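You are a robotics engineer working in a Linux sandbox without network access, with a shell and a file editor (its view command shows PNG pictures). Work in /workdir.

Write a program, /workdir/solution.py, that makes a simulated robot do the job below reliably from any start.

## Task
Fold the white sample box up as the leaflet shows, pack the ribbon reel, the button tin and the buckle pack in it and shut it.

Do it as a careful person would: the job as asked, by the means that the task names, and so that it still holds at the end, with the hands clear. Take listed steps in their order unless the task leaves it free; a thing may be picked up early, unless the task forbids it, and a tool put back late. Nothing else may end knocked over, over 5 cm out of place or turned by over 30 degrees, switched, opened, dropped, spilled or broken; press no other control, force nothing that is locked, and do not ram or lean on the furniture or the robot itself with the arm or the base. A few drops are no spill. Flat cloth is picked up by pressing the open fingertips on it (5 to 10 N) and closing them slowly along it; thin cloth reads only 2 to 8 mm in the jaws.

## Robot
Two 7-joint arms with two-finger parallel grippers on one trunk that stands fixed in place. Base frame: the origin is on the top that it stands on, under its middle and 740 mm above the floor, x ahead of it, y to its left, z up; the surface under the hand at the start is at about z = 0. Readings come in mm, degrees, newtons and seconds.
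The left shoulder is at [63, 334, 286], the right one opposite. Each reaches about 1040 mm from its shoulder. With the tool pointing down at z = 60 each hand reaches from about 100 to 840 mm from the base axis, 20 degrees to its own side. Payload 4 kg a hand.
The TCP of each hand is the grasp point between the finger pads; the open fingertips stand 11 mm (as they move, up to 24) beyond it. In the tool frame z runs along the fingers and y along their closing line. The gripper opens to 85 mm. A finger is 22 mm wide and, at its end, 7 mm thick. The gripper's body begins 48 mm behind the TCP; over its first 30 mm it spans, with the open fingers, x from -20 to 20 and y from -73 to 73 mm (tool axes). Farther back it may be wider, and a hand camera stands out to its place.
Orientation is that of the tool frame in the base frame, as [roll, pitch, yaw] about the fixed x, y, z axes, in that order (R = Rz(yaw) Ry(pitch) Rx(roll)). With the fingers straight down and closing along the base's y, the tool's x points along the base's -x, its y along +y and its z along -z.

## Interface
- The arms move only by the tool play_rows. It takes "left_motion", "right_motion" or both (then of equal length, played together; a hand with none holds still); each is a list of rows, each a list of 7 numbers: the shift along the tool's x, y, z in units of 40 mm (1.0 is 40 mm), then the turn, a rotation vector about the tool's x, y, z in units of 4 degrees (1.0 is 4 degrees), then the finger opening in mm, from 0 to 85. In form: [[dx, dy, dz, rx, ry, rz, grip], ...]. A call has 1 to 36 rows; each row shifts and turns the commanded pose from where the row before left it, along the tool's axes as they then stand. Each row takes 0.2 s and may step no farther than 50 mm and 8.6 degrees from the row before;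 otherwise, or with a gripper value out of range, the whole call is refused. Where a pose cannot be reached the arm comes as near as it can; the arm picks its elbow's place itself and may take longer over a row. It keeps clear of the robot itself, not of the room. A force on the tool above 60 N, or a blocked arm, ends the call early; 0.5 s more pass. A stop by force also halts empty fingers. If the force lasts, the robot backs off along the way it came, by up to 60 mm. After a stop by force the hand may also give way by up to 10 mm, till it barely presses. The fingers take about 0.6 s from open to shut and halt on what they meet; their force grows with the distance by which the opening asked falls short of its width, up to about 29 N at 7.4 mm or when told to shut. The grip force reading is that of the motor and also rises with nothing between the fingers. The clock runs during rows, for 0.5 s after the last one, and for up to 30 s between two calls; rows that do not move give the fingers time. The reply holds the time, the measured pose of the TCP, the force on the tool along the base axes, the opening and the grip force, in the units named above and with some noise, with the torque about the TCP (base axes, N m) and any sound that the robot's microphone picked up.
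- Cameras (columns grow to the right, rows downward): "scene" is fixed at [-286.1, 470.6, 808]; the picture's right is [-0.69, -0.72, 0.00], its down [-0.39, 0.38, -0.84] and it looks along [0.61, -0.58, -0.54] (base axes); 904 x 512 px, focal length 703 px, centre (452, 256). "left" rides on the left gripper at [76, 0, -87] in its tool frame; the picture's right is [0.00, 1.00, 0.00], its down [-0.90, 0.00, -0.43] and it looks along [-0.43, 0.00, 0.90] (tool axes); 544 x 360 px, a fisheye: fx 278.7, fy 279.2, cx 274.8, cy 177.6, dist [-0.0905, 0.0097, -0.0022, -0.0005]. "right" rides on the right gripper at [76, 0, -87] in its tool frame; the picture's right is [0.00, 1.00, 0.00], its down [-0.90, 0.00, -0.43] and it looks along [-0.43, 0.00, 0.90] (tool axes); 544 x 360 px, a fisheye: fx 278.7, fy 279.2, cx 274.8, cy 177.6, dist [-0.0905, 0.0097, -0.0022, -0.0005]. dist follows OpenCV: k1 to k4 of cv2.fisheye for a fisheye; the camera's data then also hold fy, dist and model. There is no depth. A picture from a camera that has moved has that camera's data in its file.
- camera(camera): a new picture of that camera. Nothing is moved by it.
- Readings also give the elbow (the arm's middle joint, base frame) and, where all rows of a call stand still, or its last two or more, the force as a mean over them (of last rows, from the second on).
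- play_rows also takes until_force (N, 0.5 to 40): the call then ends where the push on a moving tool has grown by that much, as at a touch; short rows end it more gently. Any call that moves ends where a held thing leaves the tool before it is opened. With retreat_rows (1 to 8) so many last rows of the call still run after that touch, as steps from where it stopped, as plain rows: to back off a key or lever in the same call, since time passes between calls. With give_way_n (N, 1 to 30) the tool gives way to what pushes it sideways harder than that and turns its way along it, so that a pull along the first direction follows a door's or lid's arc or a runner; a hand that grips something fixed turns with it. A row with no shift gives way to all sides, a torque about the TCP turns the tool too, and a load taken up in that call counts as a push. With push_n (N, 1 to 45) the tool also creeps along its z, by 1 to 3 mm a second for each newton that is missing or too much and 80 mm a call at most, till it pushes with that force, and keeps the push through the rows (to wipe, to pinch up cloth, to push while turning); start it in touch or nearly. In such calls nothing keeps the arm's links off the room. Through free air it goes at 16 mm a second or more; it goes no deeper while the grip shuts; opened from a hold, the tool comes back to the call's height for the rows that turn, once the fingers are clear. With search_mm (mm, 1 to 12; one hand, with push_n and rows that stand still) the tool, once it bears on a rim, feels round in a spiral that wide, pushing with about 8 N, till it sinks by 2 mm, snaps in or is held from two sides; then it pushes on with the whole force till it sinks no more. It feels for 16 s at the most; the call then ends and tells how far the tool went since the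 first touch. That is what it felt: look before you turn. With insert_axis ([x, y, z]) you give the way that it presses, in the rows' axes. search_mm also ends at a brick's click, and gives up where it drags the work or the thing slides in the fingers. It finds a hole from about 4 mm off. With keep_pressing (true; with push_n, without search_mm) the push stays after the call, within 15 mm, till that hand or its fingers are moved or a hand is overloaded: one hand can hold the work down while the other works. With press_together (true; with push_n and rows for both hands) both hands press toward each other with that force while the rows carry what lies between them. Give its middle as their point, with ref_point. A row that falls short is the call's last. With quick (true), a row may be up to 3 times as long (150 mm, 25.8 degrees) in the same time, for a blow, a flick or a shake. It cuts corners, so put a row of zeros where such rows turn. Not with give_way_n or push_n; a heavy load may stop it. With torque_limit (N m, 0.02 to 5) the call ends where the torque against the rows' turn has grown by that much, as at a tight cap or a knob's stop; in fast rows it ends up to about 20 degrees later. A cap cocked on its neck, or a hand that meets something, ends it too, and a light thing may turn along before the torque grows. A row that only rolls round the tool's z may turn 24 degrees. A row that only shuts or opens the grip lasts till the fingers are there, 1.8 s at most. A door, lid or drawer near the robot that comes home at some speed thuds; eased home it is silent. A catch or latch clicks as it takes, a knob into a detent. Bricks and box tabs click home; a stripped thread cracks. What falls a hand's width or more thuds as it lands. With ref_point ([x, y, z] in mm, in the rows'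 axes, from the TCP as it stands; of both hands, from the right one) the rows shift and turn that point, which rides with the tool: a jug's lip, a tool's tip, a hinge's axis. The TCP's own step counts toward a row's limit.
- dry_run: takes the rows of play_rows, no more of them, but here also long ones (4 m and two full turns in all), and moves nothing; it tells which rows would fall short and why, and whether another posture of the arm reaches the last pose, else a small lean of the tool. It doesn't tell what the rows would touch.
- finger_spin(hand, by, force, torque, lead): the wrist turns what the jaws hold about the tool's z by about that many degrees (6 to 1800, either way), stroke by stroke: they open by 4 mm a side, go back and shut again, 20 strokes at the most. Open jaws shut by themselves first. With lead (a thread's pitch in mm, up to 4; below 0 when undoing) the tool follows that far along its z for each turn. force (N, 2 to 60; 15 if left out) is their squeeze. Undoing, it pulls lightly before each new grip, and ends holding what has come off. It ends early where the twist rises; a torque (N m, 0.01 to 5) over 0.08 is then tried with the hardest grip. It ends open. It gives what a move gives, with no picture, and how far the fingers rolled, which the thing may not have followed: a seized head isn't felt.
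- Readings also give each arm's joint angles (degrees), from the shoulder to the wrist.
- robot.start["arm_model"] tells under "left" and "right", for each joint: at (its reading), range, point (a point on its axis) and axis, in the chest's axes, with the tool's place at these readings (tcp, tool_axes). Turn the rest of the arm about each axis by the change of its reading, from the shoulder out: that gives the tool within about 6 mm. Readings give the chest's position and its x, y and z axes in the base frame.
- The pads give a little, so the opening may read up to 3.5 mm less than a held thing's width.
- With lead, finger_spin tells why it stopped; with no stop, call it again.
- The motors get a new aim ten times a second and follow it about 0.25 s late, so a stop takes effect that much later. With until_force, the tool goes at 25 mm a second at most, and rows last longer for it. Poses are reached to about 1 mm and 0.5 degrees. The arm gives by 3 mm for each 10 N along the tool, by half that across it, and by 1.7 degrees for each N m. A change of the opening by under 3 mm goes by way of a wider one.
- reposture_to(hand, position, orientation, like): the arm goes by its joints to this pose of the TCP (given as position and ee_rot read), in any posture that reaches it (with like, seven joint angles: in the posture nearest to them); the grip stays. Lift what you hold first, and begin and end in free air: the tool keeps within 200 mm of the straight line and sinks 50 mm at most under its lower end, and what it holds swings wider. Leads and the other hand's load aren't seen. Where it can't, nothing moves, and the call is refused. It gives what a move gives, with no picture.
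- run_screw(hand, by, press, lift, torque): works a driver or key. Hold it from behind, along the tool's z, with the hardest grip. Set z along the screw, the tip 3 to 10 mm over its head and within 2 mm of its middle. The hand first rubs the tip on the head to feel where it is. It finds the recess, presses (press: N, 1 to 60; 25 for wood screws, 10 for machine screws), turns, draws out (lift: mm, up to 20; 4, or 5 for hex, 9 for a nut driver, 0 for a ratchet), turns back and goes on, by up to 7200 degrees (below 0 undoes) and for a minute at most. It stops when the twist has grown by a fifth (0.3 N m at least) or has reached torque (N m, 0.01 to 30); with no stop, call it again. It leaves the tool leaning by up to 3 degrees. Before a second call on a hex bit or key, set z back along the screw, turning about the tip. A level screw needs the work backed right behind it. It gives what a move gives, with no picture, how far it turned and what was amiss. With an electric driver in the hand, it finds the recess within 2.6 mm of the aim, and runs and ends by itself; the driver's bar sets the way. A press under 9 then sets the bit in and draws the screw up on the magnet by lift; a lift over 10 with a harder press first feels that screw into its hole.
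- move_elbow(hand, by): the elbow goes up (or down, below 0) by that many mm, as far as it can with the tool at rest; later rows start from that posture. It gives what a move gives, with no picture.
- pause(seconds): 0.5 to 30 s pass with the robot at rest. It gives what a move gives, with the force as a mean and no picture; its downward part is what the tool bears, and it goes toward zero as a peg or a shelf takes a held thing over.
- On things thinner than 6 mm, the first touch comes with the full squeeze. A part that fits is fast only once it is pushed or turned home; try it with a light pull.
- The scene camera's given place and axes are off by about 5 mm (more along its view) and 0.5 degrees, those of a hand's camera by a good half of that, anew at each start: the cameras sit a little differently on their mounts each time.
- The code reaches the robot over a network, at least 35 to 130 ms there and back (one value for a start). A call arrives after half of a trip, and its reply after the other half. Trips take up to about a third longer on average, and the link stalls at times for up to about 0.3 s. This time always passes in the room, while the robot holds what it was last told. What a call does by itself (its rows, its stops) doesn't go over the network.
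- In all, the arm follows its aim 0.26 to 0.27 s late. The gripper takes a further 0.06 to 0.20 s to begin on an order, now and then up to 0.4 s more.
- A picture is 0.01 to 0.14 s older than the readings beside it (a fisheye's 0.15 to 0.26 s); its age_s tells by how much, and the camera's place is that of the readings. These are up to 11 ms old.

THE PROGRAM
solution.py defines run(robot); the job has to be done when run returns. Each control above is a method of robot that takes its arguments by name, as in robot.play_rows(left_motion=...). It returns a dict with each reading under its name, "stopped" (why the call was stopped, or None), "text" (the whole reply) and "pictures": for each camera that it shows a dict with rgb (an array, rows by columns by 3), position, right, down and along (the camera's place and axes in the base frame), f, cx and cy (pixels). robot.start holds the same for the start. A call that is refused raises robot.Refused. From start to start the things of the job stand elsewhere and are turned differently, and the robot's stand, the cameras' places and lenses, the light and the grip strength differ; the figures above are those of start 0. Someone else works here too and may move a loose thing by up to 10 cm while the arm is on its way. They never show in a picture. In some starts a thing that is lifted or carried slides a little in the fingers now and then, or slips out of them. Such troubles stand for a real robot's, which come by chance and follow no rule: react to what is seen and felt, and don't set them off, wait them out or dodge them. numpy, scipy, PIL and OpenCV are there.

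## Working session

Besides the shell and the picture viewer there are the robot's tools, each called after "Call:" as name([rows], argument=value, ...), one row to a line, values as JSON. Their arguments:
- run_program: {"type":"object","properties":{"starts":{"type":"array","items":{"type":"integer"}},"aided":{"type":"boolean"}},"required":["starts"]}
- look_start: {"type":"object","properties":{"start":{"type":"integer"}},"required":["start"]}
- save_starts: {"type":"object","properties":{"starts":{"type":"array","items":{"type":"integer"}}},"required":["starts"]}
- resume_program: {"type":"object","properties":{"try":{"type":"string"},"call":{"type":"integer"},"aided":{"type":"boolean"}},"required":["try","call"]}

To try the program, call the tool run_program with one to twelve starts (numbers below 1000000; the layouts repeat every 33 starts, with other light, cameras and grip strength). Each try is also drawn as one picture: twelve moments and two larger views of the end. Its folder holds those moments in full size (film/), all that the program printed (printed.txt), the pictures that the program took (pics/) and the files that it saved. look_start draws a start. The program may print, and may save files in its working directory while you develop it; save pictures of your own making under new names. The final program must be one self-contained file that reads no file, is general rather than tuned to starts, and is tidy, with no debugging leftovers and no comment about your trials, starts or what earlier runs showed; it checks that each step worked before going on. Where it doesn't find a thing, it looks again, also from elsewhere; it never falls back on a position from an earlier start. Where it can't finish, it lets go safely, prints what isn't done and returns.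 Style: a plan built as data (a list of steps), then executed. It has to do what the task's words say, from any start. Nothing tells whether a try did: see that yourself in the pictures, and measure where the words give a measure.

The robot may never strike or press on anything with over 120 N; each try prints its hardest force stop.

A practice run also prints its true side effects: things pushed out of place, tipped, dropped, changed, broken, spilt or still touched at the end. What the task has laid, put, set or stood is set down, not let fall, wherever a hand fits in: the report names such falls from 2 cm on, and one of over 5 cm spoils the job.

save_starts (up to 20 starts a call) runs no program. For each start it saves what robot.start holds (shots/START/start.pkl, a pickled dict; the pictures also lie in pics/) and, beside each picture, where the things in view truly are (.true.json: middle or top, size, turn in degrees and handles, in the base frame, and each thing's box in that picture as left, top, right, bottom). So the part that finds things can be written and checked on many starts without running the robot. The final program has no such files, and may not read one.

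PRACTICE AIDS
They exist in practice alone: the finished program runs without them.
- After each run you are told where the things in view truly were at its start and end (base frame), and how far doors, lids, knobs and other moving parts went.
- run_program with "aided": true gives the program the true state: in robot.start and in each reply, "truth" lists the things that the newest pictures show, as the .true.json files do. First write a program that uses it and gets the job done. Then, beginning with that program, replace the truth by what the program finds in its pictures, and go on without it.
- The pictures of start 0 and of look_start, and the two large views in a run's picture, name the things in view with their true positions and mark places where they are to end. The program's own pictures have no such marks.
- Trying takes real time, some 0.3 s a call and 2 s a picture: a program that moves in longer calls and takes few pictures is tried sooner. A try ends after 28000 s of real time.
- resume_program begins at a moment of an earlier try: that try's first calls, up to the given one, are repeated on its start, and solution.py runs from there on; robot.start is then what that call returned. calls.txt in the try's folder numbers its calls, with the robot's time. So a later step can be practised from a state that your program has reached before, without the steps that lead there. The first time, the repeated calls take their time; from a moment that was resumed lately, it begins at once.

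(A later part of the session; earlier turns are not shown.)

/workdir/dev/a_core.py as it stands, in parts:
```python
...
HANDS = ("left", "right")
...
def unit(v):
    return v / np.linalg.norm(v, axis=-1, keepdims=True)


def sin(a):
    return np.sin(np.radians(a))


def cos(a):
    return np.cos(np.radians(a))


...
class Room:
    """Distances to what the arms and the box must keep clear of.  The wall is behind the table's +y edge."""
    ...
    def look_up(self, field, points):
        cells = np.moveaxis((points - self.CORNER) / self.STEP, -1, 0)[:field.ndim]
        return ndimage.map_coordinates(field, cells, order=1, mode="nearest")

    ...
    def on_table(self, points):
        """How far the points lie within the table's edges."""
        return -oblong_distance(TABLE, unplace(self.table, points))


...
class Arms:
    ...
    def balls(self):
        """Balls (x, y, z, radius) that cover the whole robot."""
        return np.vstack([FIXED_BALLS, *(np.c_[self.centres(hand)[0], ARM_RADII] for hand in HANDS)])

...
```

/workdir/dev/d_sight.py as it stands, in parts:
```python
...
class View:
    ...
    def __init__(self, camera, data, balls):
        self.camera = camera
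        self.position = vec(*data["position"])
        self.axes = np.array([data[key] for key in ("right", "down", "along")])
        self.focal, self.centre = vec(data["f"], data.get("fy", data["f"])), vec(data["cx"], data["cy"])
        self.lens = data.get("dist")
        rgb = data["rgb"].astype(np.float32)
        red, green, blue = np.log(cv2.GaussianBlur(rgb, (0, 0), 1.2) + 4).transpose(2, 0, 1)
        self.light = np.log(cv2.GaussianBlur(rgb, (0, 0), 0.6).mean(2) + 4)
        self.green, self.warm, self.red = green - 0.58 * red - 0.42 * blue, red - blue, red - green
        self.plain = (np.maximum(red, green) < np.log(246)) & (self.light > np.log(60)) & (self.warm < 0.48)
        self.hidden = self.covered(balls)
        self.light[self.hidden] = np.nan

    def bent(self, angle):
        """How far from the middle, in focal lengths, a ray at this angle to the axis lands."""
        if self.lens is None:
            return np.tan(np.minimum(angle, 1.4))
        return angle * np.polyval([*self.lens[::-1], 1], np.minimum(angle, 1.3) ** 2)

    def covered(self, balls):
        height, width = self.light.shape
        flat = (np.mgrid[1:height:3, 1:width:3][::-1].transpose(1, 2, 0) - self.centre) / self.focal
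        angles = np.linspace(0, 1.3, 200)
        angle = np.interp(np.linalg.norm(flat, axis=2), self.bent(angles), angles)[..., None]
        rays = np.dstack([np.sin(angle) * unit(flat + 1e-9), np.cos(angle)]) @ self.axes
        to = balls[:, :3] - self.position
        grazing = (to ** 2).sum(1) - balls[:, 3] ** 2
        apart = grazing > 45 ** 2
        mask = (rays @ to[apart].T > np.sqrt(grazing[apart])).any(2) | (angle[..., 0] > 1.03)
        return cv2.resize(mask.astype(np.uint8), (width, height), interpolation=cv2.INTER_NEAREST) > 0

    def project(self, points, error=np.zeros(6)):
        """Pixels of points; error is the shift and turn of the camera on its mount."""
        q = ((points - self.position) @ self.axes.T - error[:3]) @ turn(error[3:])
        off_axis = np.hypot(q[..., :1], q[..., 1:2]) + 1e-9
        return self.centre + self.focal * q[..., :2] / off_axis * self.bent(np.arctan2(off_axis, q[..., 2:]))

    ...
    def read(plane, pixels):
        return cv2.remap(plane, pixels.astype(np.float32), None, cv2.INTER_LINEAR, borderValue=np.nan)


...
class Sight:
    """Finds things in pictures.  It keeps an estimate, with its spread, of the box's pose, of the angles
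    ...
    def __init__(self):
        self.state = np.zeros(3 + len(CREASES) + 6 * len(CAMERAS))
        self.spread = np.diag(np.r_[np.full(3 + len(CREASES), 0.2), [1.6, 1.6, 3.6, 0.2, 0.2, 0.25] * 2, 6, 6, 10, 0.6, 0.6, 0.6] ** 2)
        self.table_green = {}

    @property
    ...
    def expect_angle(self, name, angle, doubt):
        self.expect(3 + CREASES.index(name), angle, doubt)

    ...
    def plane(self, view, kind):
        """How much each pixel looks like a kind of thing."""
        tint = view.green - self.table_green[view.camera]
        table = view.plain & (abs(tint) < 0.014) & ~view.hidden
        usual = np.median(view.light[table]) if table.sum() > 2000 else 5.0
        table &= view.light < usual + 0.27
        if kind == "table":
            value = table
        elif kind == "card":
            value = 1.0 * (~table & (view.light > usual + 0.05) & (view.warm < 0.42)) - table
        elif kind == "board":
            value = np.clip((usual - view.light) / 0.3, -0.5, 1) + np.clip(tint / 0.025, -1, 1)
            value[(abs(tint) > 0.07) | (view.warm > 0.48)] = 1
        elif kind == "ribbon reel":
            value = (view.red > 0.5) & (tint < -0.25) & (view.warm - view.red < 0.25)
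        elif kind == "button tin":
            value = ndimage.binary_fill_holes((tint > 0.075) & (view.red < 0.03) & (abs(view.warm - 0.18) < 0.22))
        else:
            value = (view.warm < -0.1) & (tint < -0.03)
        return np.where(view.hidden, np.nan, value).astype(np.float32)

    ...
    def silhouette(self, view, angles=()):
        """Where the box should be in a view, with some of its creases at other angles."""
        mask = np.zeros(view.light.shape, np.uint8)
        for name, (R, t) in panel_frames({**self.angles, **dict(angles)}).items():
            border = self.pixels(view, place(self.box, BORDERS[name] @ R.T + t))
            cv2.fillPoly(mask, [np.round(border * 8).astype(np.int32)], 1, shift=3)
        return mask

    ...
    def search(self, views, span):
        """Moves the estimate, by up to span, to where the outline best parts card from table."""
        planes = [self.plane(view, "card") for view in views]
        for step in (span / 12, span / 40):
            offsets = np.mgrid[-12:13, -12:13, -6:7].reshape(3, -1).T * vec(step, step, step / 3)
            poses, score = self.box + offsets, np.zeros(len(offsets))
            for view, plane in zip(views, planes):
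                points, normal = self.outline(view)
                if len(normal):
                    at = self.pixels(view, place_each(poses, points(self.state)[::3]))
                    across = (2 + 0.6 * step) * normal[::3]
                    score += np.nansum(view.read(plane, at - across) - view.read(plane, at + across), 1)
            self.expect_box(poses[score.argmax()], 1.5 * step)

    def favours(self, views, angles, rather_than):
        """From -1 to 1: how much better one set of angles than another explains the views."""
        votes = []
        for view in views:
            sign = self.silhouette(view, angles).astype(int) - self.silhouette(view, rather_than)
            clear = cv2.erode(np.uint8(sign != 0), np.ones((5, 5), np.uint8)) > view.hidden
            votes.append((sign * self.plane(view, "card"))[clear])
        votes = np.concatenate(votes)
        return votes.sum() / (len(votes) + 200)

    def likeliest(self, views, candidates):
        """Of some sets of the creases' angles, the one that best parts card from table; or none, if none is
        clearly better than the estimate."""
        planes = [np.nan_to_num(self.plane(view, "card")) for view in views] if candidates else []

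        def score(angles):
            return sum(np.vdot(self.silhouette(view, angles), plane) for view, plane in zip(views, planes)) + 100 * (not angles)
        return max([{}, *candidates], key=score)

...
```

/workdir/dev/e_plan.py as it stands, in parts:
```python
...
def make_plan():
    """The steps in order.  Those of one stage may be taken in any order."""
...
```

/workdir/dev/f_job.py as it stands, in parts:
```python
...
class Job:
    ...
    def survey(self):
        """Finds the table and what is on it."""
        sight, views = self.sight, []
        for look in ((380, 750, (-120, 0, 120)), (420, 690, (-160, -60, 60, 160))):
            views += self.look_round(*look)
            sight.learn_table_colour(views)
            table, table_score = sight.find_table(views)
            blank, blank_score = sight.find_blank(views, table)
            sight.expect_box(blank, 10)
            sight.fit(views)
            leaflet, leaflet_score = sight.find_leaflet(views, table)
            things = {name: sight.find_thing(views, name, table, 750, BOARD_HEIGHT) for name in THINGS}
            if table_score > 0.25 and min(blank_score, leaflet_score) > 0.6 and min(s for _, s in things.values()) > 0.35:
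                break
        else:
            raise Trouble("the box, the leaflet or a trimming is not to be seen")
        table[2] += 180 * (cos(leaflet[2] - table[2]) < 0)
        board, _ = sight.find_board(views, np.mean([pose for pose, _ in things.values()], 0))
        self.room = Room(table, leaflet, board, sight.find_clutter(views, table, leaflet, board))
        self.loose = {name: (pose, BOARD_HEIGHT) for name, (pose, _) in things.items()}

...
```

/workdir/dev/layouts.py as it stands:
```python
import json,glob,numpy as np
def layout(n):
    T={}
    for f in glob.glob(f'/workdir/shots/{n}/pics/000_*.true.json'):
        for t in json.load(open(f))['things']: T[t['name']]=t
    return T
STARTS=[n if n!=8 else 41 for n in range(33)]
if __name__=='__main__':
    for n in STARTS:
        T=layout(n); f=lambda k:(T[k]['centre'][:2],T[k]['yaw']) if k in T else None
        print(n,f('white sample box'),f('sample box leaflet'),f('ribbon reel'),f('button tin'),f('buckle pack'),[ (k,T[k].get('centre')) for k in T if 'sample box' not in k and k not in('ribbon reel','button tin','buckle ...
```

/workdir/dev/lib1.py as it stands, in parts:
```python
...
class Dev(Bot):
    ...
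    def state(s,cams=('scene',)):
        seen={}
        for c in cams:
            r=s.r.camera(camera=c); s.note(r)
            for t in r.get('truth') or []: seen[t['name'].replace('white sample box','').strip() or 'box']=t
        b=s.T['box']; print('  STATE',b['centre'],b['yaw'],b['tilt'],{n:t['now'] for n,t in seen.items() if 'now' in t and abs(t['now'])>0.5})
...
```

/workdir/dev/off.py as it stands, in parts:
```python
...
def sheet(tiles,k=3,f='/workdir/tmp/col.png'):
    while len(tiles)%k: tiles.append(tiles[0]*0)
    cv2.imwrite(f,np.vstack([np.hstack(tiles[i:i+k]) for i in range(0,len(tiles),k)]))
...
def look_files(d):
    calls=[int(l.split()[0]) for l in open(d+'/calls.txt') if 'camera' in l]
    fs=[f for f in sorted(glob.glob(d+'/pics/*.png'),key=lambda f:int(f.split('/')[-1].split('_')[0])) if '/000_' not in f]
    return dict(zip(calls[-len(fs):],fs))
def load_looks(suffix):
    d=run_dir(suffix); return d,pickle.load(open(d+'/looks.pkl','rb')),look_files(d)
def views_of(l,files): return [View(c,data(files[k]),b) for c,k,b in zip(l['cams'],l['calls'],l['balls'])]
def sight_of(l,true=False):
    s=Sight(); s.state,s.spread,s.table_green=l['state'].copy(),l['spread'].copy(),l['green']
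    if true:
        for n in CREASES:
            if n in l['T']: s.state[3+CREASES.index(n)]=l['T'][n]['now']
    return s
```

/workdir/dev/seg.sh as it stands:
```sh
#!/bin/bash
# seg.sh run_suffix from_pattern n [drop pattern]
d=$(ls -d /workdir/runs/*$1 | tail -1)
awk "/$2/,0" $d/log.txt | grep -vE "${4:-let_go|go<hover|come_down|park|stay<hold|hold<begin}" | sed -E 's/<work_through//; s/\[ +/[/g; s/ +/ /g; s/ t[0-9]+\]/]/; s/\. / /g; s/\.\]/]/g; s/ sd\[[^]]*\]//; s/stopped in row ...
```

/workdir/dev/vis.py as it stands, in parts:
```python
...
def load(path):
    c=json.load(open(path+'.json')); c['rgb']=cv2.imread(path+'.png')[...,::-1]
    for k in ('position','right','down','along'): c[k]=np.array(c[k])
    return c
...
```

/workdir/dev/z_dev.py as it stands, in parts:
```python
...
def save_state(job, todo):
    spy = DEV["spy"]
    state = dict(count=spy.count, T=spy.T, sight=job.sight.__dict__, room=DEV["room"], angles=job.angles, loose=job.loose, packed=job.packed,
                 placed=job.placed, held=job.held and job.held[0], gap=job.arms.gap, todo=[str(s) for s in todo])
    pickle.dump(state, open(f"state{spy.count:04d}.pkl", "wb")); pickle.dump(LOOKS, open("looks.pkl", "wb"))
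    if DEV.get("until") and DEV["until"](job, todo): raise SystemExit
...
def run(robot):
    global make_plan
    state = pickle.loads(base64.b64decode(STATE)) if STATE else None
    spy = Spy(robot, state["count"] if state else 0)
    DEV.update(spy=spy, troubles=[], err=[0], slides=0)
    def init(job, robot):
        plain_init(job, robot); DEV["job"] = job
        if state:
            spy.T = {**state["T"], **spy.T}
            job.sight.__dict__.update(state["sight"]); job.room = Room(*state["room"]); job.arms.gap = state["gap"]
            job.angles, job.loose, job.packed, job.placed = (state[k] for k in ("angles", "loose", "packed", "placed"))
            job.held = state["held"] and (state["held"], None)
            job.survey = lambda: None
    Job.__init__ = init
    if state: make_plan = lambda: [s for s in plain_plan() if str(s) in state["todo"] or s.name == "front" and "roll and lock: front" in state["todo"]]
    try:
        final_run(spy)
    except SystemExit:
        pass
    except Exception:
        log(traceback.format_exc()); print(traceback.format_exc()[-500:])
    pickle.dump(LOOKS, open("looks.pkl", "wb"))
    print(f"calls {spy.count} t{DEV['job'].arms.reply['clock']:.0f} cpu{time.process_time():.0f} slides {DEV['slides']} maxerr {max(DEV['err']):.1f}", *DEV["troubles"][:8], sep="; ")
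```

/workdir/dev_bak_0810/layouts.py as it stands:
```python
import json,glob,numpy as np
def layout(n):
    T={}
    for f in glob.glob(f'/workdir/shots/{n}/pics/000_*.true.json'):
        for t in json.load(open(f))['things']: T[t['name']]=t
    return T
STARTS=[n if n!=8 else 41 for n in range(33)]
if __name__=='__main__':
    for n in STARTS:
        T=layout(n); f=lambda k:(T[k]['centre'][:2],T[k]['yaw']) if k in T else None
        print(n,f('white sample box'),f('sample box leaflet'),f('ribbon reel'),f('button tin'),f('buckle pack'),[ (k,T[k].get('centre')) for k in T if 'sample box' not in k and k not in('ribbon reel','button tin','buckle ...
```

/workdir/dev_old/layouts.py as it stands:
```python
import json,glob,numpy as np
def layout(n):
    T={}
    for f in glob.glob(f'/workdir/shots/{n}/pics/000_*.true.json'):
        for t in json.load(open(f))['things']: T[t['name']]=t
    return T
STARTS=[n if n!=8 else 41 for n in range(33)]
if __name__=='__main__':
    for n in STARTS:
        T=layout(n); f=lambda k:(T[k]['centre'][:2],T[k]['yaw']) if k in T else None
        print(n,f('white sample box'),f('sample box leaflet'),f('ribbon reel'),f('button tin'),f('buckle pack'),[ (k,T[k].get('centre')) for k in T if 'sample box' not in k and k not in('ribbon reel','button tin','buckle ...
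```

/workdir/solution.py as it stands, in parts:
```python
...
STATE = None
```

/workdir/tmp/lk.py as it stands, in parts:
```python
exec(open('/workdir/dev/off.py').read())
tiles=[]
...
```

View /workdir/tmp/col.png

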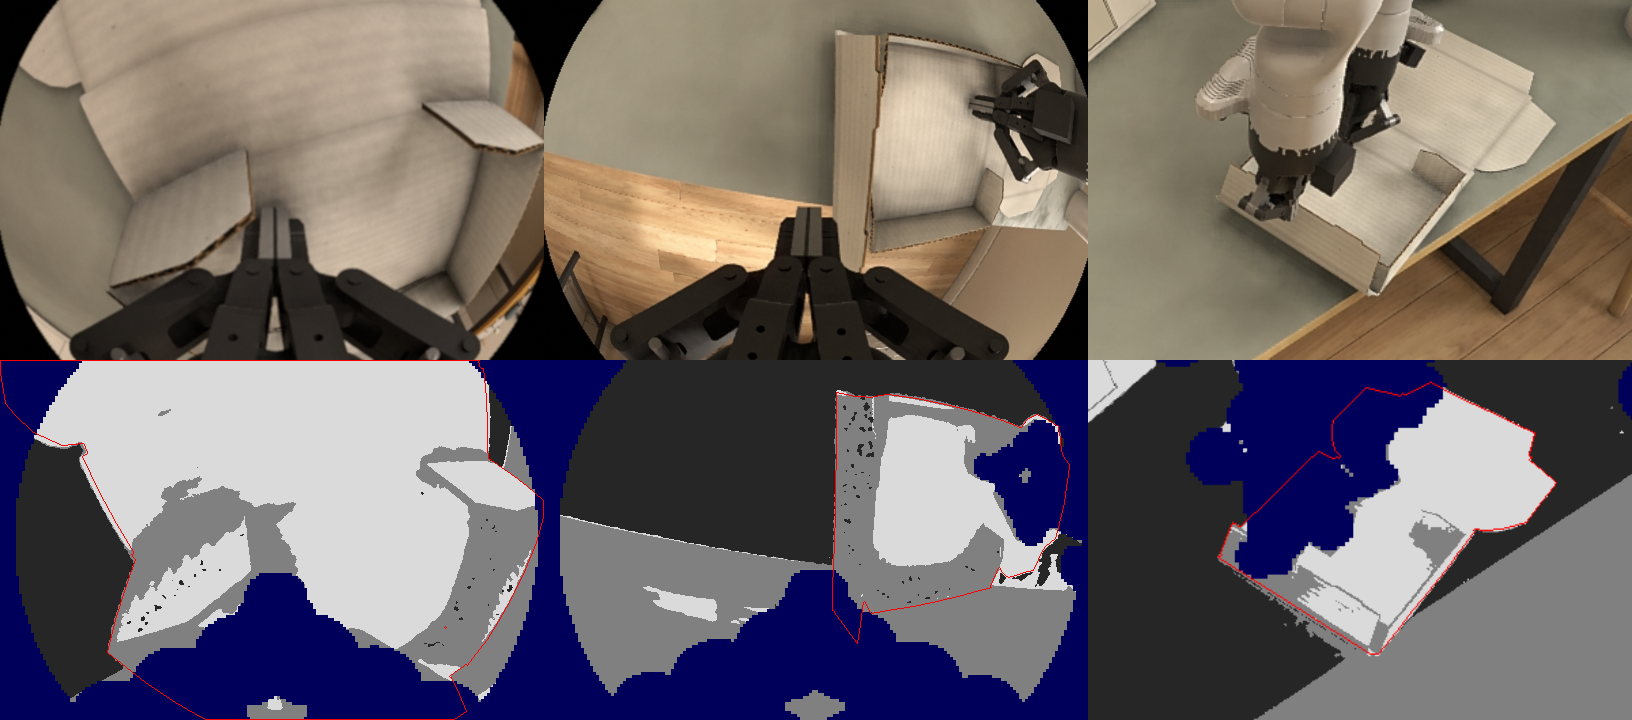

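```bash
cd /workdir; D="let_go|go<hover|come_down|park|stay<hold|hold<begin|reach<|touch<lift|fit@"; W=130 dev/seg.sh 059_start42 "== curl" 42 "$D"; echo; W=130 dev/seg.sh 059_start35 "== curl" 200 "$D" | grep -vE "pause<curl|\] curl R|likeliest \{\}" | head -75
```

```text
== curl: front at call 165, box [260.6 -478.1 376.7]
 likeliest {} true {'front': 0, 'top': 0, 'inner': 0}
 likeliest {} true {'front': 0, 'top': 0, 'inner': 0}
 [182] begin<curl R[0.5 -178.3 120.2] F[-0.1 0.1 -0.3] g60 H37 | 
 [187] lift_edge<curl R[0.7 -164.8 21.2] F[-1.2 -6.2 0.4] g61 H36 | 
 [188] lift_edge<curl R[0.7 -164.6 21.1] F[0.1 -7.4 1.2] g62 H36 | 
 [189] lift_edge<curl R[-0 -120.4 100.7] F[-0.2 0.5 0.6] g60 H36 | 
 [190] pause<curl R[-0.1 -120.7 100.9] F[0.1 0 -0.1] g60 H36 | 
 [191] curl R[1.2 -179.9 150.8] F[-0.2 -0.7 0.9] g60 H36 | 
 likeliest {} true {'front': 1, 'top': -1, 'inner': -1}
 [199] lift_edge<curl R[-0.5 -164.4 20.9] F[-1.5 -6.8 0.7] g61 H36 | 
 [200] lift_edge<curl R[-0.3 -121.7 103 ] F[0.5 0.2 0 ] g60 H37 | 
 [201] pause<curl R[0.1 -121.5 102.1] F[0.1 0.1 0.1] g60 H36 | 
 [202] curl R[0.2 -181.1 151.3] F[-0.1 -0.5 0.6] g60 H36 | 
 likeliest {} true {'front': 0, 'top': 0, 'inner': 0}
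 [209] lift_edge<curl R[-0.4 -163.9 21.8] F[-0.5 -8.2 0.7] g61 H38 | 
 [210] lift_edge<curl R[0.5 -120.9 101.7] F[-0 0.3 0.5] g60 H36 | 
 [211] pause<curl R[0.4 -121 101.8] F[-0 -0.1 -0.1] g60 H37 | 
 [212] curl R[-0.2 -180.9 150.9] F[0.3 0.6 -0.2] g60 H37 | 
 likeliest {} true {'front': 1, 'top': 0, 'inner': 0}
 [219] lift_edge<curl R[-0.8 -163.8 20.9] F[1.4 -8.2 -1.4] g62 H37 | 
 [220] lift_edge<curl R[-0.8 -122 102.8] F[-0.3 -3.8 2.8] g61 H37 | ls=89 front=40 top=14 inner=12
 [221] pause<curl R[-0.8 -122.2 102.9] F[-0.7 -4 2.5] g61 H36 | 
 [222] curl R[0.8 -179.4 150.5] F[0.8 -0.4 1.6] g60 H37 | front=18 top=1 inner=1
 likeliest {'front': 16, 'top': 0, 'inner': 0} true {'front': 18, 'top': 1, 'inner': 1}
 [226] curl R[0.1 -53.3 72.5] F[0 -1.6 4.8] g0 H37 | lfe=90 front=90 top=89 inner=12 rfe=90
 [227] pause<let_set R[0.2 -53.1 72 ] F[-0.5 -1.4 3.9] g0 H36 | top=91 inner=10
 [228] let_set<curl R[-1.4 -153.7 150.8] F[0.4 -0.1 -0.8] g0 H36 | lfe=87 front=50 top=51 inner=2 rfe=87
 favours 0.91
 likeliest {'front': 50, 'top': 53, 'inner': 50} true {'front': 50, 'top': 51, 'inner': 2}
== lock: front at call 231, box [259.2 -476.7 376.7]
 likeliest {'front': 50, 'top': 53, 'inner': 50} true {'front': 50, 'top': 51, 'inner': 1}
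 [236] begin<lock R[-0.5 -179 129.2] F[-0.9 0.7 -0.2] g50 H36 | 
 [237] lock R[2.5 -73.2 71.2] F[0.4 -1.9 1.5] g42 H36 STOP row 9 (right hand): the held thing left the tool | lfe=90 front=88 top=
 [238] lock R[1 -75.7 51.5] F[-2.1 -3.5 18.4] g35 H36 | front=84
 [239] lock R[0.8 -101 42.4] F[-2.7 -25.7 39.1] g34 H35 | lfe=87 front=55 top=64 inner=3 rfe=87
 [240] set_gap<lock R[1.3 -101.1 43.6] F[-3.2 -24.9 35.2] g32 H36 STOP row 1 (right hand): the held thing left the tool | 
 [241] lock R[2.6 -98.9 71.7] F[2.2 -3.4 4.4] g30 H37 STOP row 2 (right hand): the held thing left the tool | front=44 top=81
 [242] lock R[1.6 -99.4 101.6] F[0 0.4 -0.9] g29 H37 | front=50 top=51
 [243] lock R[1.3 -84.3 92.7] F[0.5 -4.6 8.8] g15 H36 | front=55 top=78 inner=0
 [244] touch<lock R[1.1 -90.6 94.2] F[-2.7 -5.4 8.7] g12 H37 touch | front=50
 [245] stay<lock R[1 -94.3 77.5] F[-3.6 -9.4 10.4] g14 H36 | lfe=84 front=32 top=105

== curl: front at call 240, box [261.7 334.3 179.1]
 [256] begin<curl L[-19.8 -178.3 119.6] F[-0.3 0.7 -0.2] g61 H36 | 
 [260] lift_edge<curl L[-19 -162.8 21.1] F[-1 -3.6 1 ] g61 H37 | 
 [261] lift_edge<curl L[-19.2 -162.1 20.5] F[-0 -7.4 0.3] g62 H35 | 
 [262] lift_edge<curl L[-19.3 -119.3 100.4] F[0.2 -0.3 0.5] g61 H37 | 
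 [264] curl L[-18.4 -180.7 151.7] F[-0.8 -0.7 0.6] g61 H36 | 
 [271] lift_edge<curl L[-21.1 -162.2 20.8] F[-0 -6.1 0.8] g62 H37 | 
 [272] lift_edge<curl L[-21.2 -161.7 20.5] F[0.5 -9 -0.3] g63 H37 | 
 [273] lift_edge<curl L[-21.7 -118.6 101 ] F[0.4 0.6 -0.7] g60 H37 | 
 [275] curl L[-19.4 -181.4 150.2] F[0.3 -0.3 -0.2] g60 H37 | 
 [282] lift_edge<curl L[-20.5 -161.8 21 ] F[-0.2 -6 3 ] g62 H37 | 
 [283] lift_edge<curl L[-20.5 -161.5 20.9] F[0.7 -6 3.8] g62 H38 | 
 [284] lift_edge<curl L[-20.5 -161.2 20.4] F[-0.4 -10.2 3.1] g63 H37 | 
 [285] lift_edge<curl L[-20.4 -117.6 100.1] F[0.7 -0.5 -0.5] g60 H37 | 
 [287] curl L[-20.9 -179.9 150.3] F[0.7 0.2 0.4] g60 H38 | 
 [295] lift_edge<curl L[-20.3 -162.2 21.2] F[-0 -4.2 2.1] g62 H36 | 
 [296] lift_edge<curl L[-20.3 -161.6 20.9] F[-1 -8.2 0.8] g62 H38 | 
 [297] lift_edge<curl L[-21.3 -118.5 102.3] F[-0.1 -0.3 0.7] g61 H37 | 
 [299] curl L[-18.4 -180.4 152.9] F[-0.4 0.2 -0.2] g61 H37 | 
 [307] lift_edge<curl L[-21.1 -161.9 20.6] F[-0.2 -5.9 2.2] g63 H38 | 
 [308] lift_edge<curl L[-21.1 -161.5 20.3] F[0.5 -7.7 3.9] g63 H38 | 
 [309] lift_edge<curl L[-19.4 -118.2 101 ] F[-0.2 -0.1 0.1] g60 H36 | 
 [311] curl L[-19.9 -181.7 149.9] F[-0.1 0.9 -0.4] g60 H37 | 
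!! curl: Trouble the front wall's edge keeps slipping off the finger
 [315] release L[-20.1 -181.2 149.7] F[0.1 0.1 -0.1] g60 H36 | 
== curl: front at call 322, box [262 334.8 179.2]
 [337] begin<curl L[-19.5 -180 121.6] F[0 -0.7 0.5] g60 H37 | 
 [342] lift_edge<curl L[-21.6 -162.1 20.8] F[-0.8 -8.2 1 ] g62 H38 | 
 [343] lift_edge<curl L[-21.5 -120.1 101.7] F[-1.2 0.1 -0.5] g60 H37 | 
 [345] curl L[-19.5 -181.3 152.3] F[-0.4 0.3 0.4] g60 H37 | 
 [352] lift_edge<curl L[-19 -161.6 20.6] F[1.4 -6.1 3.3] g62 H37 | 
 [353] lift_edge<curl L[-19 -161.4 20.6] F[0.1 -8.6 0.2] g62 H37 | 
 [354] lift_edge<curl L[-16.6 -119.7 100.2] F[0.1 0 -0.7] g60 H38 | 
 [356] curl L[-21.6 -182.3 153.2] F[0.2 -0.2 0.5] g60 H37 | 
 [364] lift_edge<curl L[-19.5 -161.6 20.9] F[-0.2 -9 1 ] g63 H37 | 
 [365] lift_edge<curl L[-19 -118.9 100.8] F[-0.4 0.4 0.9] g60 H37 | 
 [367] curl L[-17.5 -181.4 151 ] F[0.4 -0.7 0.1] g60 H37 | 
 [374] lift_edge<curl L[-19.4 -161.9 20.9] F[0.6 -7.3 0.5] g62 H37 | 
 [375] lift_edge<curl L[-19.9 -119.6 101.5] F[-0.5 0.5 -0.4] g60 H37 | 
 [377] curl L[-20.6 -180.8 152.9] F[0.6 -0.4 0.2] g60 H38 | 
 [385] lift_edge<curl L[-19.6 -162.3 20.7] F[-0 -4.6 3.8] g62 H37 | 
 [386] lift_edge<curl L[-19.4 -161.5 20.7] F[-0.3 -7.5 0 ] g62 H36 | 
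 [387] lift_edge<curl L[-18.8 -118.9 101.3] F[-0.1 0.4 0.7] g60 H37 | 
 [389] curl L[-19.4 -180 152 ] F[0.1 -0.3 0.5] g60 H38 | 
!! curl: Trouble the front wall's edge keeps slipping off the finger
 [393] release L[-19 -179.9 152 ] F[0.3 0.2 0.3] g60 H37 | 
== curl: front at call 400, box [262.3 336 179.2]
 [414] begin<curl L[-22.6 -177.6 122.7] F[0.2 -0.5 0.4] g60 H37 | 
 [419] lift_edge<curl L[-20.6 -162.5 20.8] F[0.5 -6.3 2.7] g62 H37 | 
 [420] lift_edge<curl L[-20.6 -162.4 20.8] F[-0.6 -7 1.5] g62 H38 | 
 [421] lift_edge<curl L[-19.8 -119.4 102.4] F[0.1 -0.1 0.5] g61 H37 | 
 [423] curl L[-20.6 -181.4 152.1] F[0.5 0.2 -0.7] g61 H36 | 
 [431] lift_edge<curl L[-19.9 -161.4 20.7] F[-0.3 -7.9 0.6] g62 H37 | 
 [432] lift_edge<curl L[-19.3 -119.8 101.4] F[0.2 -0.7 0.1] g60 H37 | 
 [434] curl L[-19.4 -180.3 151.7] F[-0.1 -1.2 -0.3] g60 H37 | 
 [442] lift_edge<curl L[-20.1 -161.8 20.8] F[1.2 -6.1 2.3] g62 H37 | 
 [443] lift_edge<curl L[-20.2 -161.3 20.6] F[1.7 -7.2 4.2] g63 H37 | 
 [444] lift_edge<curl L[-19.9 -121 102 ] F[-1.3 -3.2 1.7] g62 H36 | rs=88 front=39 top=14 ls=87 inner=11
 [446] curl L[-19.5 -178.9 148.8] F[0.2 -0.7 1.2] g60 H37 | front=17 top=3 inner=1
 likeliest {'front': 16, 'top': 0, 'inner': 0} true {'front': 17, 'top': 3, 'inner': 1}
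 [450] curl L[-20.8 -54.9 74.7] F[-2.1 -0.7 5.9] g0 H36 | rfe=94 front=90 top=87 ls=89 lfe=94 inner=11
 [451] pause<let_set L[-20.8 -54.9 74.6] F[-1.9 -0.1 4 ] g0 H36 | 
 [452] let_set<curl L[-16.7 -153.9 153 ] F[1 -0.1 -0.7] g0 H38 | rfe=86 front=50 top=49 lfe=86 inner=1
 favours 0.82
== slide left [-96.5 0 52 ] [263.9 338.4 179 ]->[263.9 438.4 184 ] (6)
 likeliest {'front': 90, 'top': 90, 'inner': 90} true {'front': 50, 'top': 49, 'inner': 1}
 [464] slide<next_step L[-93.1 0.1 52.4] F[-1.2 0.4 0.7] g30 | 
 [465] close<slide L[-93.2 0.1 52.5] F[-0.2 0 0.5] g3 | box[259 336 179]
 [466] slide<next_step L[-96.7 -110.5 52.4] F[0.6 0.9 1.5] g3 | box[265 438 -176]
 [467] set_gap<slide L[-96.5 -0.1 52.4] F[-0.1 0.1 0.1] g30 | 
 [468] slide<next_step L[-97.4 -1 113.6] F[-1.2 -0.7 0.3] g30 | 
 likeliest {'front': 50, 'top': 53, 'inner': 0} true {'front': 49, 'top': 49, 'inner': 1}
== lock: front at call 471, box [263.8 439.1 184.2]
 [488] begin<lock L[-0.6 -177.2 130.3] F[-0.3 -0.2 -1.9] g50 H37 | 
 [489] lock L[1 -76.1 41.1] F[-0.2 2.9 2.5] g31 H37 | rs=90 rfe=90 front=89 top=97 lfe=90 inner=53
```

```bash
cd /workdir; D="let_go|go<hover|come_down|park|stay<hold|hold<begin|reach<|touch<lift|fit@"; W=170 dev/seg.sh 059_start35 "== lock" 32 "$D"; echo; W=150 dev/seg.sh 059_start35 "== fold: right side" 14 "$D"; echo;  W=170 dev/seg.sh 059_start33 "== lock: front at call 241" 22 "$D"
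```

```text
== lock: front at call 471, box [263.8 439.1 184.2]
 likeliest {} true {'front': 49, 'top': 49, 'inner': 1}
 likeliest {} true {'front': 48, 'top': 49, 'inner': 1}
 [488] begin<lock L[-0.6 -177.2 130.3] F[-0.3 -0.2 -1.9] g50 H37 | 
 [489] lock L[1 -76.1 41.1] F[-0.2 2.9 2.5] g31 H37 | rs=90 rfe=90 front=89 top=97 lfe=90 inner=53
 [490] lock L[0.9 -76.3 36.6] F[1.7 17.5 20.4] g24 H36 | inner=63
 [491] set_gap<lock L[0.4 -75.7 37.1] F[-0.1 1.6 1 ] g31 H37 | top=96 inner=58
 [492] lock L[-0.3 -83.7 91.5] F[0.4 -0.9 0.9] g31 H37 | front=62 top=64 inner=35
 [493] lock L[-0.2 -78 88.4] F[-0.2 0.1 0.6] g0 H37 | rfe=88 front=53 top=68 lfe=88 inner=38
 [494] touch<lock L[-0 -77.4 79.4] F[1 -0.1 2.1] g0 H36 touch | top=76 inner=42
 [495] stay<lock L[-0 -77.8 78 ] F[1.7 3.5 20 ] g0 H36 | front=51 top=74 ls=90 inner=46
 [496] lock L[0.1 -78.7 91.6] F[0.1 -0.6 0.6] g0 H36 | front=53 top=66 inner=37
 [497] lock L[-45.2 -78.4 87.6] F[0 -0.3 0.7] g0 H38 | front=54 top=68
 [498] touch<lock L[-45.4 -78.5 79.2] F[0.9 0.3 2.2] g0 H37 touch | front=51 top=76 inner=42
 [499] stay<lock L[-45.1 -78.6 78 ] F[2.9 2.3 19.7] g0 H37 | top=74 inner=45
 [500] lock L[-43.9 -78.4 90 ] F[-0.3 0.6 2.2] g0 H36 | front=53 top=67 inner=37
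 [501] lock L[42.9 -78.3 87.8] F[0.9 0 0.8] g0 H37 | 
 [502] touch<lock L[43.4 -79.6 78.8] F[-0 -0.6 3.2] g0 H36 touch | front=50 top=76 inner=42
 [503] stay<lock L[43.3 -79.6 77.8] F[2.1 0.7 20.2] g0 H36 | top=75 inner=44
 [504] lock L[43.5 -79.2 91.6] F[0.6 0.4 1.2] g0 H37 | front=52 top=66 inner=37
 [505] lock L[44.4 -79.3 131.1] F[0.9 -0.8 -0.3] g0 H38 | front=50 top=55 inner=32
 favours -0.72
!! lock: Trouble the front has not stayed where it should
 [509] release L[44.3 -79.2 130.9] F[0.3 -0 -0.1] g0 H36 | 
 likeliest {'front': 65, 'top': 53, 'inner': 25} true {'front': 50, 'top': 55, 'inner': 32}
== lock: front at call 516, box [264.4 437.9 183.8]
 likeliest {'front': 50, 'top': 53, 'inner': 25} true {'front': 50, 'top': 55, 'inner': 32}
 likeliest {} true {'front': 49, 'top': 55, 'inner': 32}
 [530] begin<lock L[0.4 -176.2 131 ] F[1 -0.4 0.2] g50 H36 | 
 [531] lock L[-0.7 -86.9 73.6] F[-0.3 -0.6 3.2] g48 H36 touch | front=58 top=75 inner=36
!! lock: Trouble the inner wall does not go down
 [532] set_gap<release L[-0.7 -87.1 72.7] F[0.3 -0.8 2.6] g70 H36 | front=39 top=70

== fold: right side at call 15, box [185.3 99.6 350 ]
 [30] begin<fold L[130.2 -40 46.1] F[-0.3 -0.6 0.5] g60 H38 | 
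 [35] lift_edge<fold L[116.5 -40.5 20.9] F[6 1.1 1.7] g62 H38 | 
 [36] lift_edge<fold L[115.7 -40.7 20.9] F[10.6 -0.8 -0.8] g63 H37 | 
 [37] lift_edge<fold L[115.3 -40.9 20.4] F[10.5 0.1 0.6] g63 H37 | 
 [38] lift_edge<fold L[113.4 -42 20.6] F[12.4 -1.8 0.8] g64 H37 | 
 [39] lift_edge<fold L[111.1 -42.2 34.5] F[13.1 -2.7 -0.5] g64 H37 TEXT he arm can: row 2 (row 2: the arm would meet the other arm; short by 10.0 mm a
 [40] fold L[110.9 -42.3 34.6] F[12.4 -2.8 -1 ] g64 H36 TEXT he arm can: row 1 (row 1: the arm would meet the other arm; short by 33.0 mm and 0.0 degr
 [41] fold L[82.1 -39.4 35.8] F[0.5 0.3 -0.8] g36 H37 TEXT he arm can: row 1 (row 1: the arm would meet the other arm; short by 11.0 mm and 1.0 degree
 [42] pause<let_set L[82.2 -39.3 35.8] F[-0 -0 0.1] g36 H38 | 
 [43] let_set<fold L[82.1 -39.3 35.8] F[0.1 -0.3 0.2] g36 H37 TEXT he arm can: row 1 (row 1: the arm would meet the other arm; short by 36.0 mm and 3.
 favours -0.79
!! fold: Trouble the right side has not stayed where it should
 [47] release L[82.2 -39.3 35.8] F[-0.1 0.6 -1.2] g36 H37 TEXT he arm can: row 1 (row 1: the arm would meet the other arm; short by 37.0 mm and 0.0 de

== lock: front at call 241, box [438 -83.8 59.8]
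 likeliest {'front': 50, 'top': 53, 'inner': 0} true {'front': 50, 'top': 51, 'inner': 6}
 likeliest {} true {'front': 50, 'top': 51, 'inner': 6}
 [257] begin<lock R[0.9 -177.8 131.2] F[1.3 0 1.1] g51 H37 | 
 [258] lock R[-0.5 -75.1 39.7] F[-0.3 2 3.1] g30 H38 | top=97 inner=53 front=89
 [259] lock R[-0.1 -76.6 37.7] F[-4.1 12.7 18.4] g23 H38 | top=94 inner=67
 [260] set_gap<lock R[-0.2 -75.2 38 ] F[0.3 1.4 0.7] g31 H38 | inner=60
 [261] lock R[-1.6 -83.5 90.9] F[0.3 -0.3 1.4] g30 H37 | top=63 inner=37 front=62
 [262] lock R[0.7 -79 88.4] F[-0.1 -0.1 1.1] g0 H38 | top=66 inner=39 front=53
 [263] touch<lock R[0.3 -78.7 79.6] F[-0.1 0.3 0.8] g0 H38 touch | top=74 inner=44 front=51
 [264] stay<lock R[0.6 -78.9 77.8] F[-5.5 3.3 18.9] g0 H38 | inner=46
 [265] lock R[0.5 -78.5 86.4] F[0.1 0.2 1.5] g0 H38 | top=68 inner=40 front=53
 [266] lock R[-45.1 -78.6 88.3] F[-0.4 -0.2 0.8] g0 H37 | top=66
 [267] touch<lock R[-44.8 -78.3 78.8] F[-0.5 0.3 2.2] g0 H37 touch | top=74 inner=44 front=51
 [268] stay<lock R[-44.7 -79.1 77.9] F[-4.7 3.4 19.2] g0 H37 | 
 [269] lock R[-44.8 -79.3 87.8] F[-0.1 -0.5 -0.4] g0 H38 | top=67 inner=40 front=53
 [270] lock R[44.1 -79.6 87.9] F[0.5 -0.1 0.9] g0 H37 | 
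 [271] touch<lock R[45 -79.2 78.7] F[-0.8 0.1 1.6] g0 H37 touch | top=74 inner=44
 [272] stay<lock R[45.5 -79.3 77.7] F[-5.6 3.4 19 ] g0 H36 | inner=46
 [273] lock R[44.9 -79.4 85.8] F[0.4 -0.5 0.6] g0 H37 | top=68 inner=40
 [274] lock R[45.1 -79.4 126 ] F[0.6 -1 -0.2] g0 H38 | top=54 inner=33 front=51
 favours -0.64
```

```bash
cd /workdir; cat > tmp/st.py <<'EOF'
exec(open('/workdir/dev/off.py').read())
tiles=[]
for suf in ('059_start33','059_start35','059_start36','059_start42'):
    d,L,files=load_looks(suf)
    L=[l for l in L if l['step'] in ('frontc','frontl') and l['T']['box']['tilt']<1 and np.hypot(*(l['state'][:2]-l['T']['box']['centre'][:2]))<4 and l['T']['front']['now']>30][:5]
    for cams in (HANDS,('scene',)):
        H=np.zeros((3,100,120))
        for l in L:
            s=sight_of(l,True)
            for v in views_of(l,files):
                if v.camera not in cams: continue
                m=s.silhouette(v); ins=cv2.erode(m,np.ones((7,7),np.uint8))>v.hidden; out=(cv2.dilate(m,np.ones((61,61),np.uint8))>cv2.dilate(m,np.ones((7,7),np.uint8)))&~v.hidden
                tint=v.green-s.table_green[v.camera]; tb=v.plain&(abs(tint)<0.014)&~v.hidden; usual=np.median(v.light[tb])
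                for k,mm in ((2,ins),(1,out&(v.warm<0.48)),(0,out&(v.warm>=0.48))):
                    H[k]+=np.histogram2d(-(v.light-usual)[mm],tint[mm],(100,120),((-0.8,1.2),(-0.08,0.04)))[0]
        im=np.clip(np.log1p(H.transpose(1,2,0))*40,0,255).astype(np.uint8); im=cv2.resize(im,None,fx=3,fy=3,interpolation=0)
        cv2.line(im,(240,0),(240,300),(128,128,128)); cv2.line(im,(198,0),(198,300),(128,128,128)); cv2.line(im,(0,120),(360,120),(128,128,128)); cv2.putText(im,suf+cams[0],(3,12),0,0.4,(255,255,255))
        tiles.append(im)
sheet(tiles,4)
EOF
python3 tmp/st.py
```

```text
(no output)
```

View /workdir/tmp/col.png

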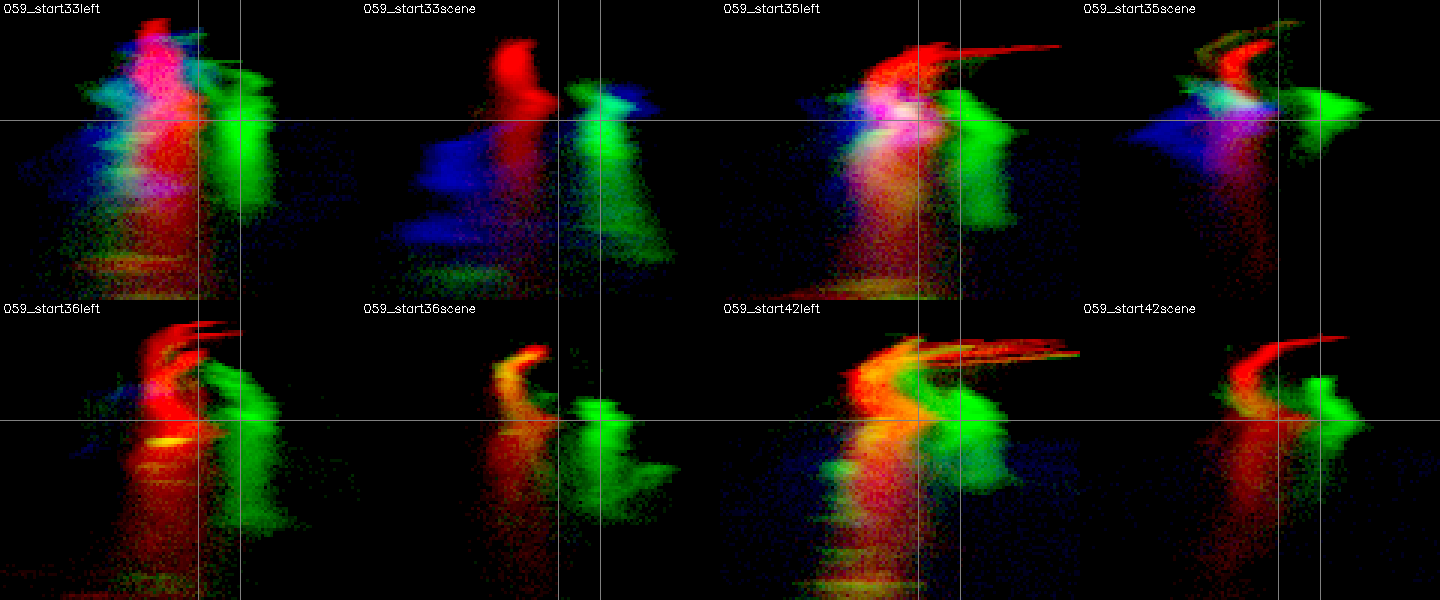

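```bash
cd /workdir/dev; cat > ed.py <<'EOF'
def sub(path, old, new, count=1):
    path = "/workdir/dev/" + path
    s = open(path).read()
    assert s.count(old) >= 1, (path, old)
    if count == 1: assert s.count(old) == 1, (path, old, s.count(old))
    open(path, "w").write(s.replace(old, new))
def between(path, start, end, new):
    path = "/workdir/dev/" + path
    s = open(path).read()
    a = s.index(start); b = s.index(end, a) if end else len(s)
    open(path, "w").write(s[:a] + new + s[b:])
EOF
python3 - <<'EOF'
from ed import *
sub("d_sight.py", '''        self.hidden = self.covered(balls)
''', '''        self.rays = self.cast_rays()
        self.hidden = self.covered(balls)
''')
between("d_sight.py", "    def covered(self, balls):", "    def project(", '''    def cast_rays(self):
        """The directions of every third pixel."""
        height, width = self.light.shape
        flat = (np.mgrid[1:height:3, 1:width:3][::-1].transpose(1, 2, 0) - self.centre) / self.focal
        angles = np.linspace(0, 1.3, 200)
        angle = np.interp(np.linalg.norm(flat, axis=2), self.bent(angles), angles)[..., None]
        return np.dstack([np.sin(angle) * unit(flat + 1e-9), np.cos(angle)]) @ self.axes

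    def in_full(self, mask):
        return cv2.resize(mask.astype(np.uint8), self.light.shape[::-1], interpolation=cv2.INTER_NEAREST) > 0

    def covered(self, balls):
        to = balls[:, :3] - self.position
        grazing = (to ** 2).sum(1) - balls[:, 3] ** 2
        apart = grazing > 45 ** 2
        return self.in_full((self.rays @ to[apart].T > np.sqrt(grazing[apart])).any(2) | (self.rays @ self.axes[2] < cos(59)))

    def bare_table(self, room):
        """The pixels that would show the table if the box were not there."""
        heights = np.arange(0, min(self.position[2], 280), 35)
        points = self.position + np.multiply.outer(heights - self.position[2], self.rays / np.minimum(self.rays[..., 2:], -1e-3))
        return self.in_full((room.on_table(points[0]) > 8) & (room.look_up(room.space, points) > 15).all(0)) & ~self.hidden

''')
sub("d_sight.py", '''        self.table_green = {}
''', '''        self.table_green, self.room = {}, None
''')
sub("d_sight.py", '''        elif kind == "board":''', '''        elif kind == "covered table":
            value = np.where(view.light > usual + 0.3, 1, np.clip((-0.011 - tint) / 0.005, -1, 1))
            value *= view.bare_table(self.room) & (view.light > usual - 1)
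        elif kind == "board":''')
sub("d_sight.py", '''planes = [self.plane(view, "card") for view in views]''', '''planes = [self.plane(view, "covered table") for view in views]''')
sub("d_sight.py", '''votes.append((sign * self.plane(view, "card"))[clear])''', '''votes.append((sign * self.plane(view, "covered table"))[clear])''')
sub("d_sight.py", '''np.nan_to_num(self.plane(view, "card"))''', '''np.nan_to_num(self.plane(view, "covered table"))''')
sub("d_sight.py", "return votes.sum() / (len(votes) + 200)", "return votes.sum() / (np.count_nonzero(votes) + 200)")
sub("f_job.py", "self.room = Room(", "self.room = sight.room = Room(")
sub("z_dev.py", "sight=job.sight.__dict__,", "clock=job.arms.reply['clock'], sight={k: v for k, v in job.sight.__dict__.items() if k != 'room'},")
sub("z_dev.py", '''job.room = Room(*state["room"]);''', '''job.room = job.sight.room = Room(*state["room"]);''')
sub("z_dev.py", '''    state = pickle.loads(base64.b64decode(STATE)) if STATE else None
''', '''    state = pickle.loads(base64.b64decode(STATE[min(STATE, key=lambda t: abs(t - robot.start["clock"]))])) if STATE and robot.start["clock"] > 1 else None
''')
sub("off.py", "def sight_of(l,true=False):\n    s=Sight();", "def room_of(d): return Room(*pickle.load(open(sorted(glob.glob(d+'/state*.pkl'))[0],'rb'))['room'])\ndef sight_of(l,true=False,room=None):\n    s=Sight(); s.room=room;")
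EOF
cat > mk.sh <<'EOF'
#!/bin/bash
# usage: mk.sh final | mk.sh [extra.py] [run_suffix@call ...]
cd /workdir
cat dev/a_core.py dev/d_sight.py dev/b_ways.py dev/e_plan.py dev/f_job.py > solution.py
if [ "$1" != final ]; then { cat dev/z_dev.py; echo; python3 dev/states.py "$@"; } >> solution.py; fi
python3 -c "import ast;ast.parse(open('solution.py').read())" && (python3 -m pyflakes solution.py 2>/dev/null | head); wc -c solution.py
EOF
cat > states.py <<'EOF'
import sys, glob, base64
S, extra = {}, ""
for a in sys.argv[1:]:
    if a.endswith(".py"): extra += open(a).read()
    elif "@" in a:
        suf, c = a.split("@"); d = sorted(glob.glob(f"/workdir/runs/*{suf}"))[-1]
        t = [float(l.split()[1]) for l in open(d + "/calls.txt") if l.split()[0] == c][0]
        S[t] = base64.b64encode(open(f"{d}/state{int(c):04d}.pkl", "rb").read()).decode()
print("STATE =", repr(S)); print(extra)
EOF
cd /workdir; cat > tmp/lv.py <<'EOF'
exec(open('/workdir/dev/off.py').read())
PLAN=make_plan(); FS=[s for s in PLAN if s.action=='curl'][0].states; LS=PLAN[-1].states
for suf in sys.argv[1:]:
    d,L,files=load_looks(suf); room=room_of(d); out=[]; seen=set()
    for l in L:
        if l['count'] in seen or not l['step'] or l['T']['box']['tilt']>1 or np.hypot(*(l['state'][:2]-l['T']['box']['centre'][:2]))>5: continue
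        seen.add(l['count']); T=l['T']
        C=FS if l['step'].startswith('front') else LS if l['step'] in('lids','backs') else None
        if not C or C is FS and T['front']['now']<5: continue
        s=sight_of(l,True,room)
        for n in C[0]: s.expect_angle(n,0,1)
        t=time.time(); a=s.likeliest(views_of(l,files),C)
        out.append(f"{l['count']}:"+'/'.join(f"{a.get(n,0)}" for n in C[0])+'('+'/'.join(f"{T[n]['now']:.0f}" for n in C[0])+')')
    print(suf,f'{time.time()-t:.1f}s',*out)
EOF
python3 tmp/lv.py 059_start33 059_start35 059_start36 059_start42 049_start33
```

```text
059_start33 0.4s 220:16/0/0(17/1/1) 226:50/25/25(50/48/1) 230:50/25/25(50/48/1) 241:50/25/50(50/51/6) 246:50/25/50(50/51/6) 256:50/25/25(50/51/6) 285:50/53/25(51/54/33) 290:50/53/25(51/54/33) 299:50/53/25(50/54/33) 328:50/53/25(51/54/36) 332:50/53/25(51/54/36) 341:50/53/25(51/54/36) 371:50/53/50(51/54/39) 376:50/53/25(51/54/39) 385:50/53/25(51/54/38) 416:50/53/25(51/54/42) 421:50/53/25(51/54/42) 430:50/25/50(51/54/42)
059_start35 0.3s 449:16/0/0(17/3/1) 455:50/25/25(50/49/1) 476:50/53/0(49/49/1) 487:50/0/50(48/49/1) 520:50/53/25(50/55/32) 529:50/53/25(49/55/32) 545:50/0/50(41/55/32) 555:34/53/50(41/55/32) 571:50/25/50(49/50/25) 602:34/53/50(40/55/32) 611:34/53/50(40/55/32) 659:50/53/50(50/43/50)
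059_start36 0.3s 202:16/0/0(17/1/1) 208:50/25/25(50/47/1) 212:50/25/25(50/47/1)
059_start42 0.3s 225:16/0/0(18/1/1) 231:50/25/50(50/51/2) 235:50/53/25(50/51/1) 270:50/25/50(46/67/1) 283:50/53/50(44/66/1) 294:50/53/50(45/67/-0) 298:50/25/50(45/67/-0) 308:34/53/50(44/66/-0) 324:50/0/50(45/67/-0) 331:50/25/50(45/67/-0) 335:50/25/50(45/67/-0) 358:34/53/25(46/67/2) 362:50/25/50(46/67/2) 373:50/53/25(44/66/2)
049_start33 0.4s 263:90/90/90(90/94/85) 363:0/0(-0/0) 372:0/0(0/-0) 383:8/8(14/-3) 389:8/8(15/-3) 398:8/8(15/-3) 413:8/16(20/-1) 417:24/-8(20/-1) 426:8/16(20/-1) 441:40/8(40/11) 445:48/0(40/11) 454:24/32(40/11) 462:48/0(40/10) 466:48/0(40/10) 476:48/0(40/10) 484:48/0(39/10) 488:40/8(39/10) 498:48/0(39/10) 506:48/0(39/10) 510:40/8(39/10) 519:40/8(38/10)
```

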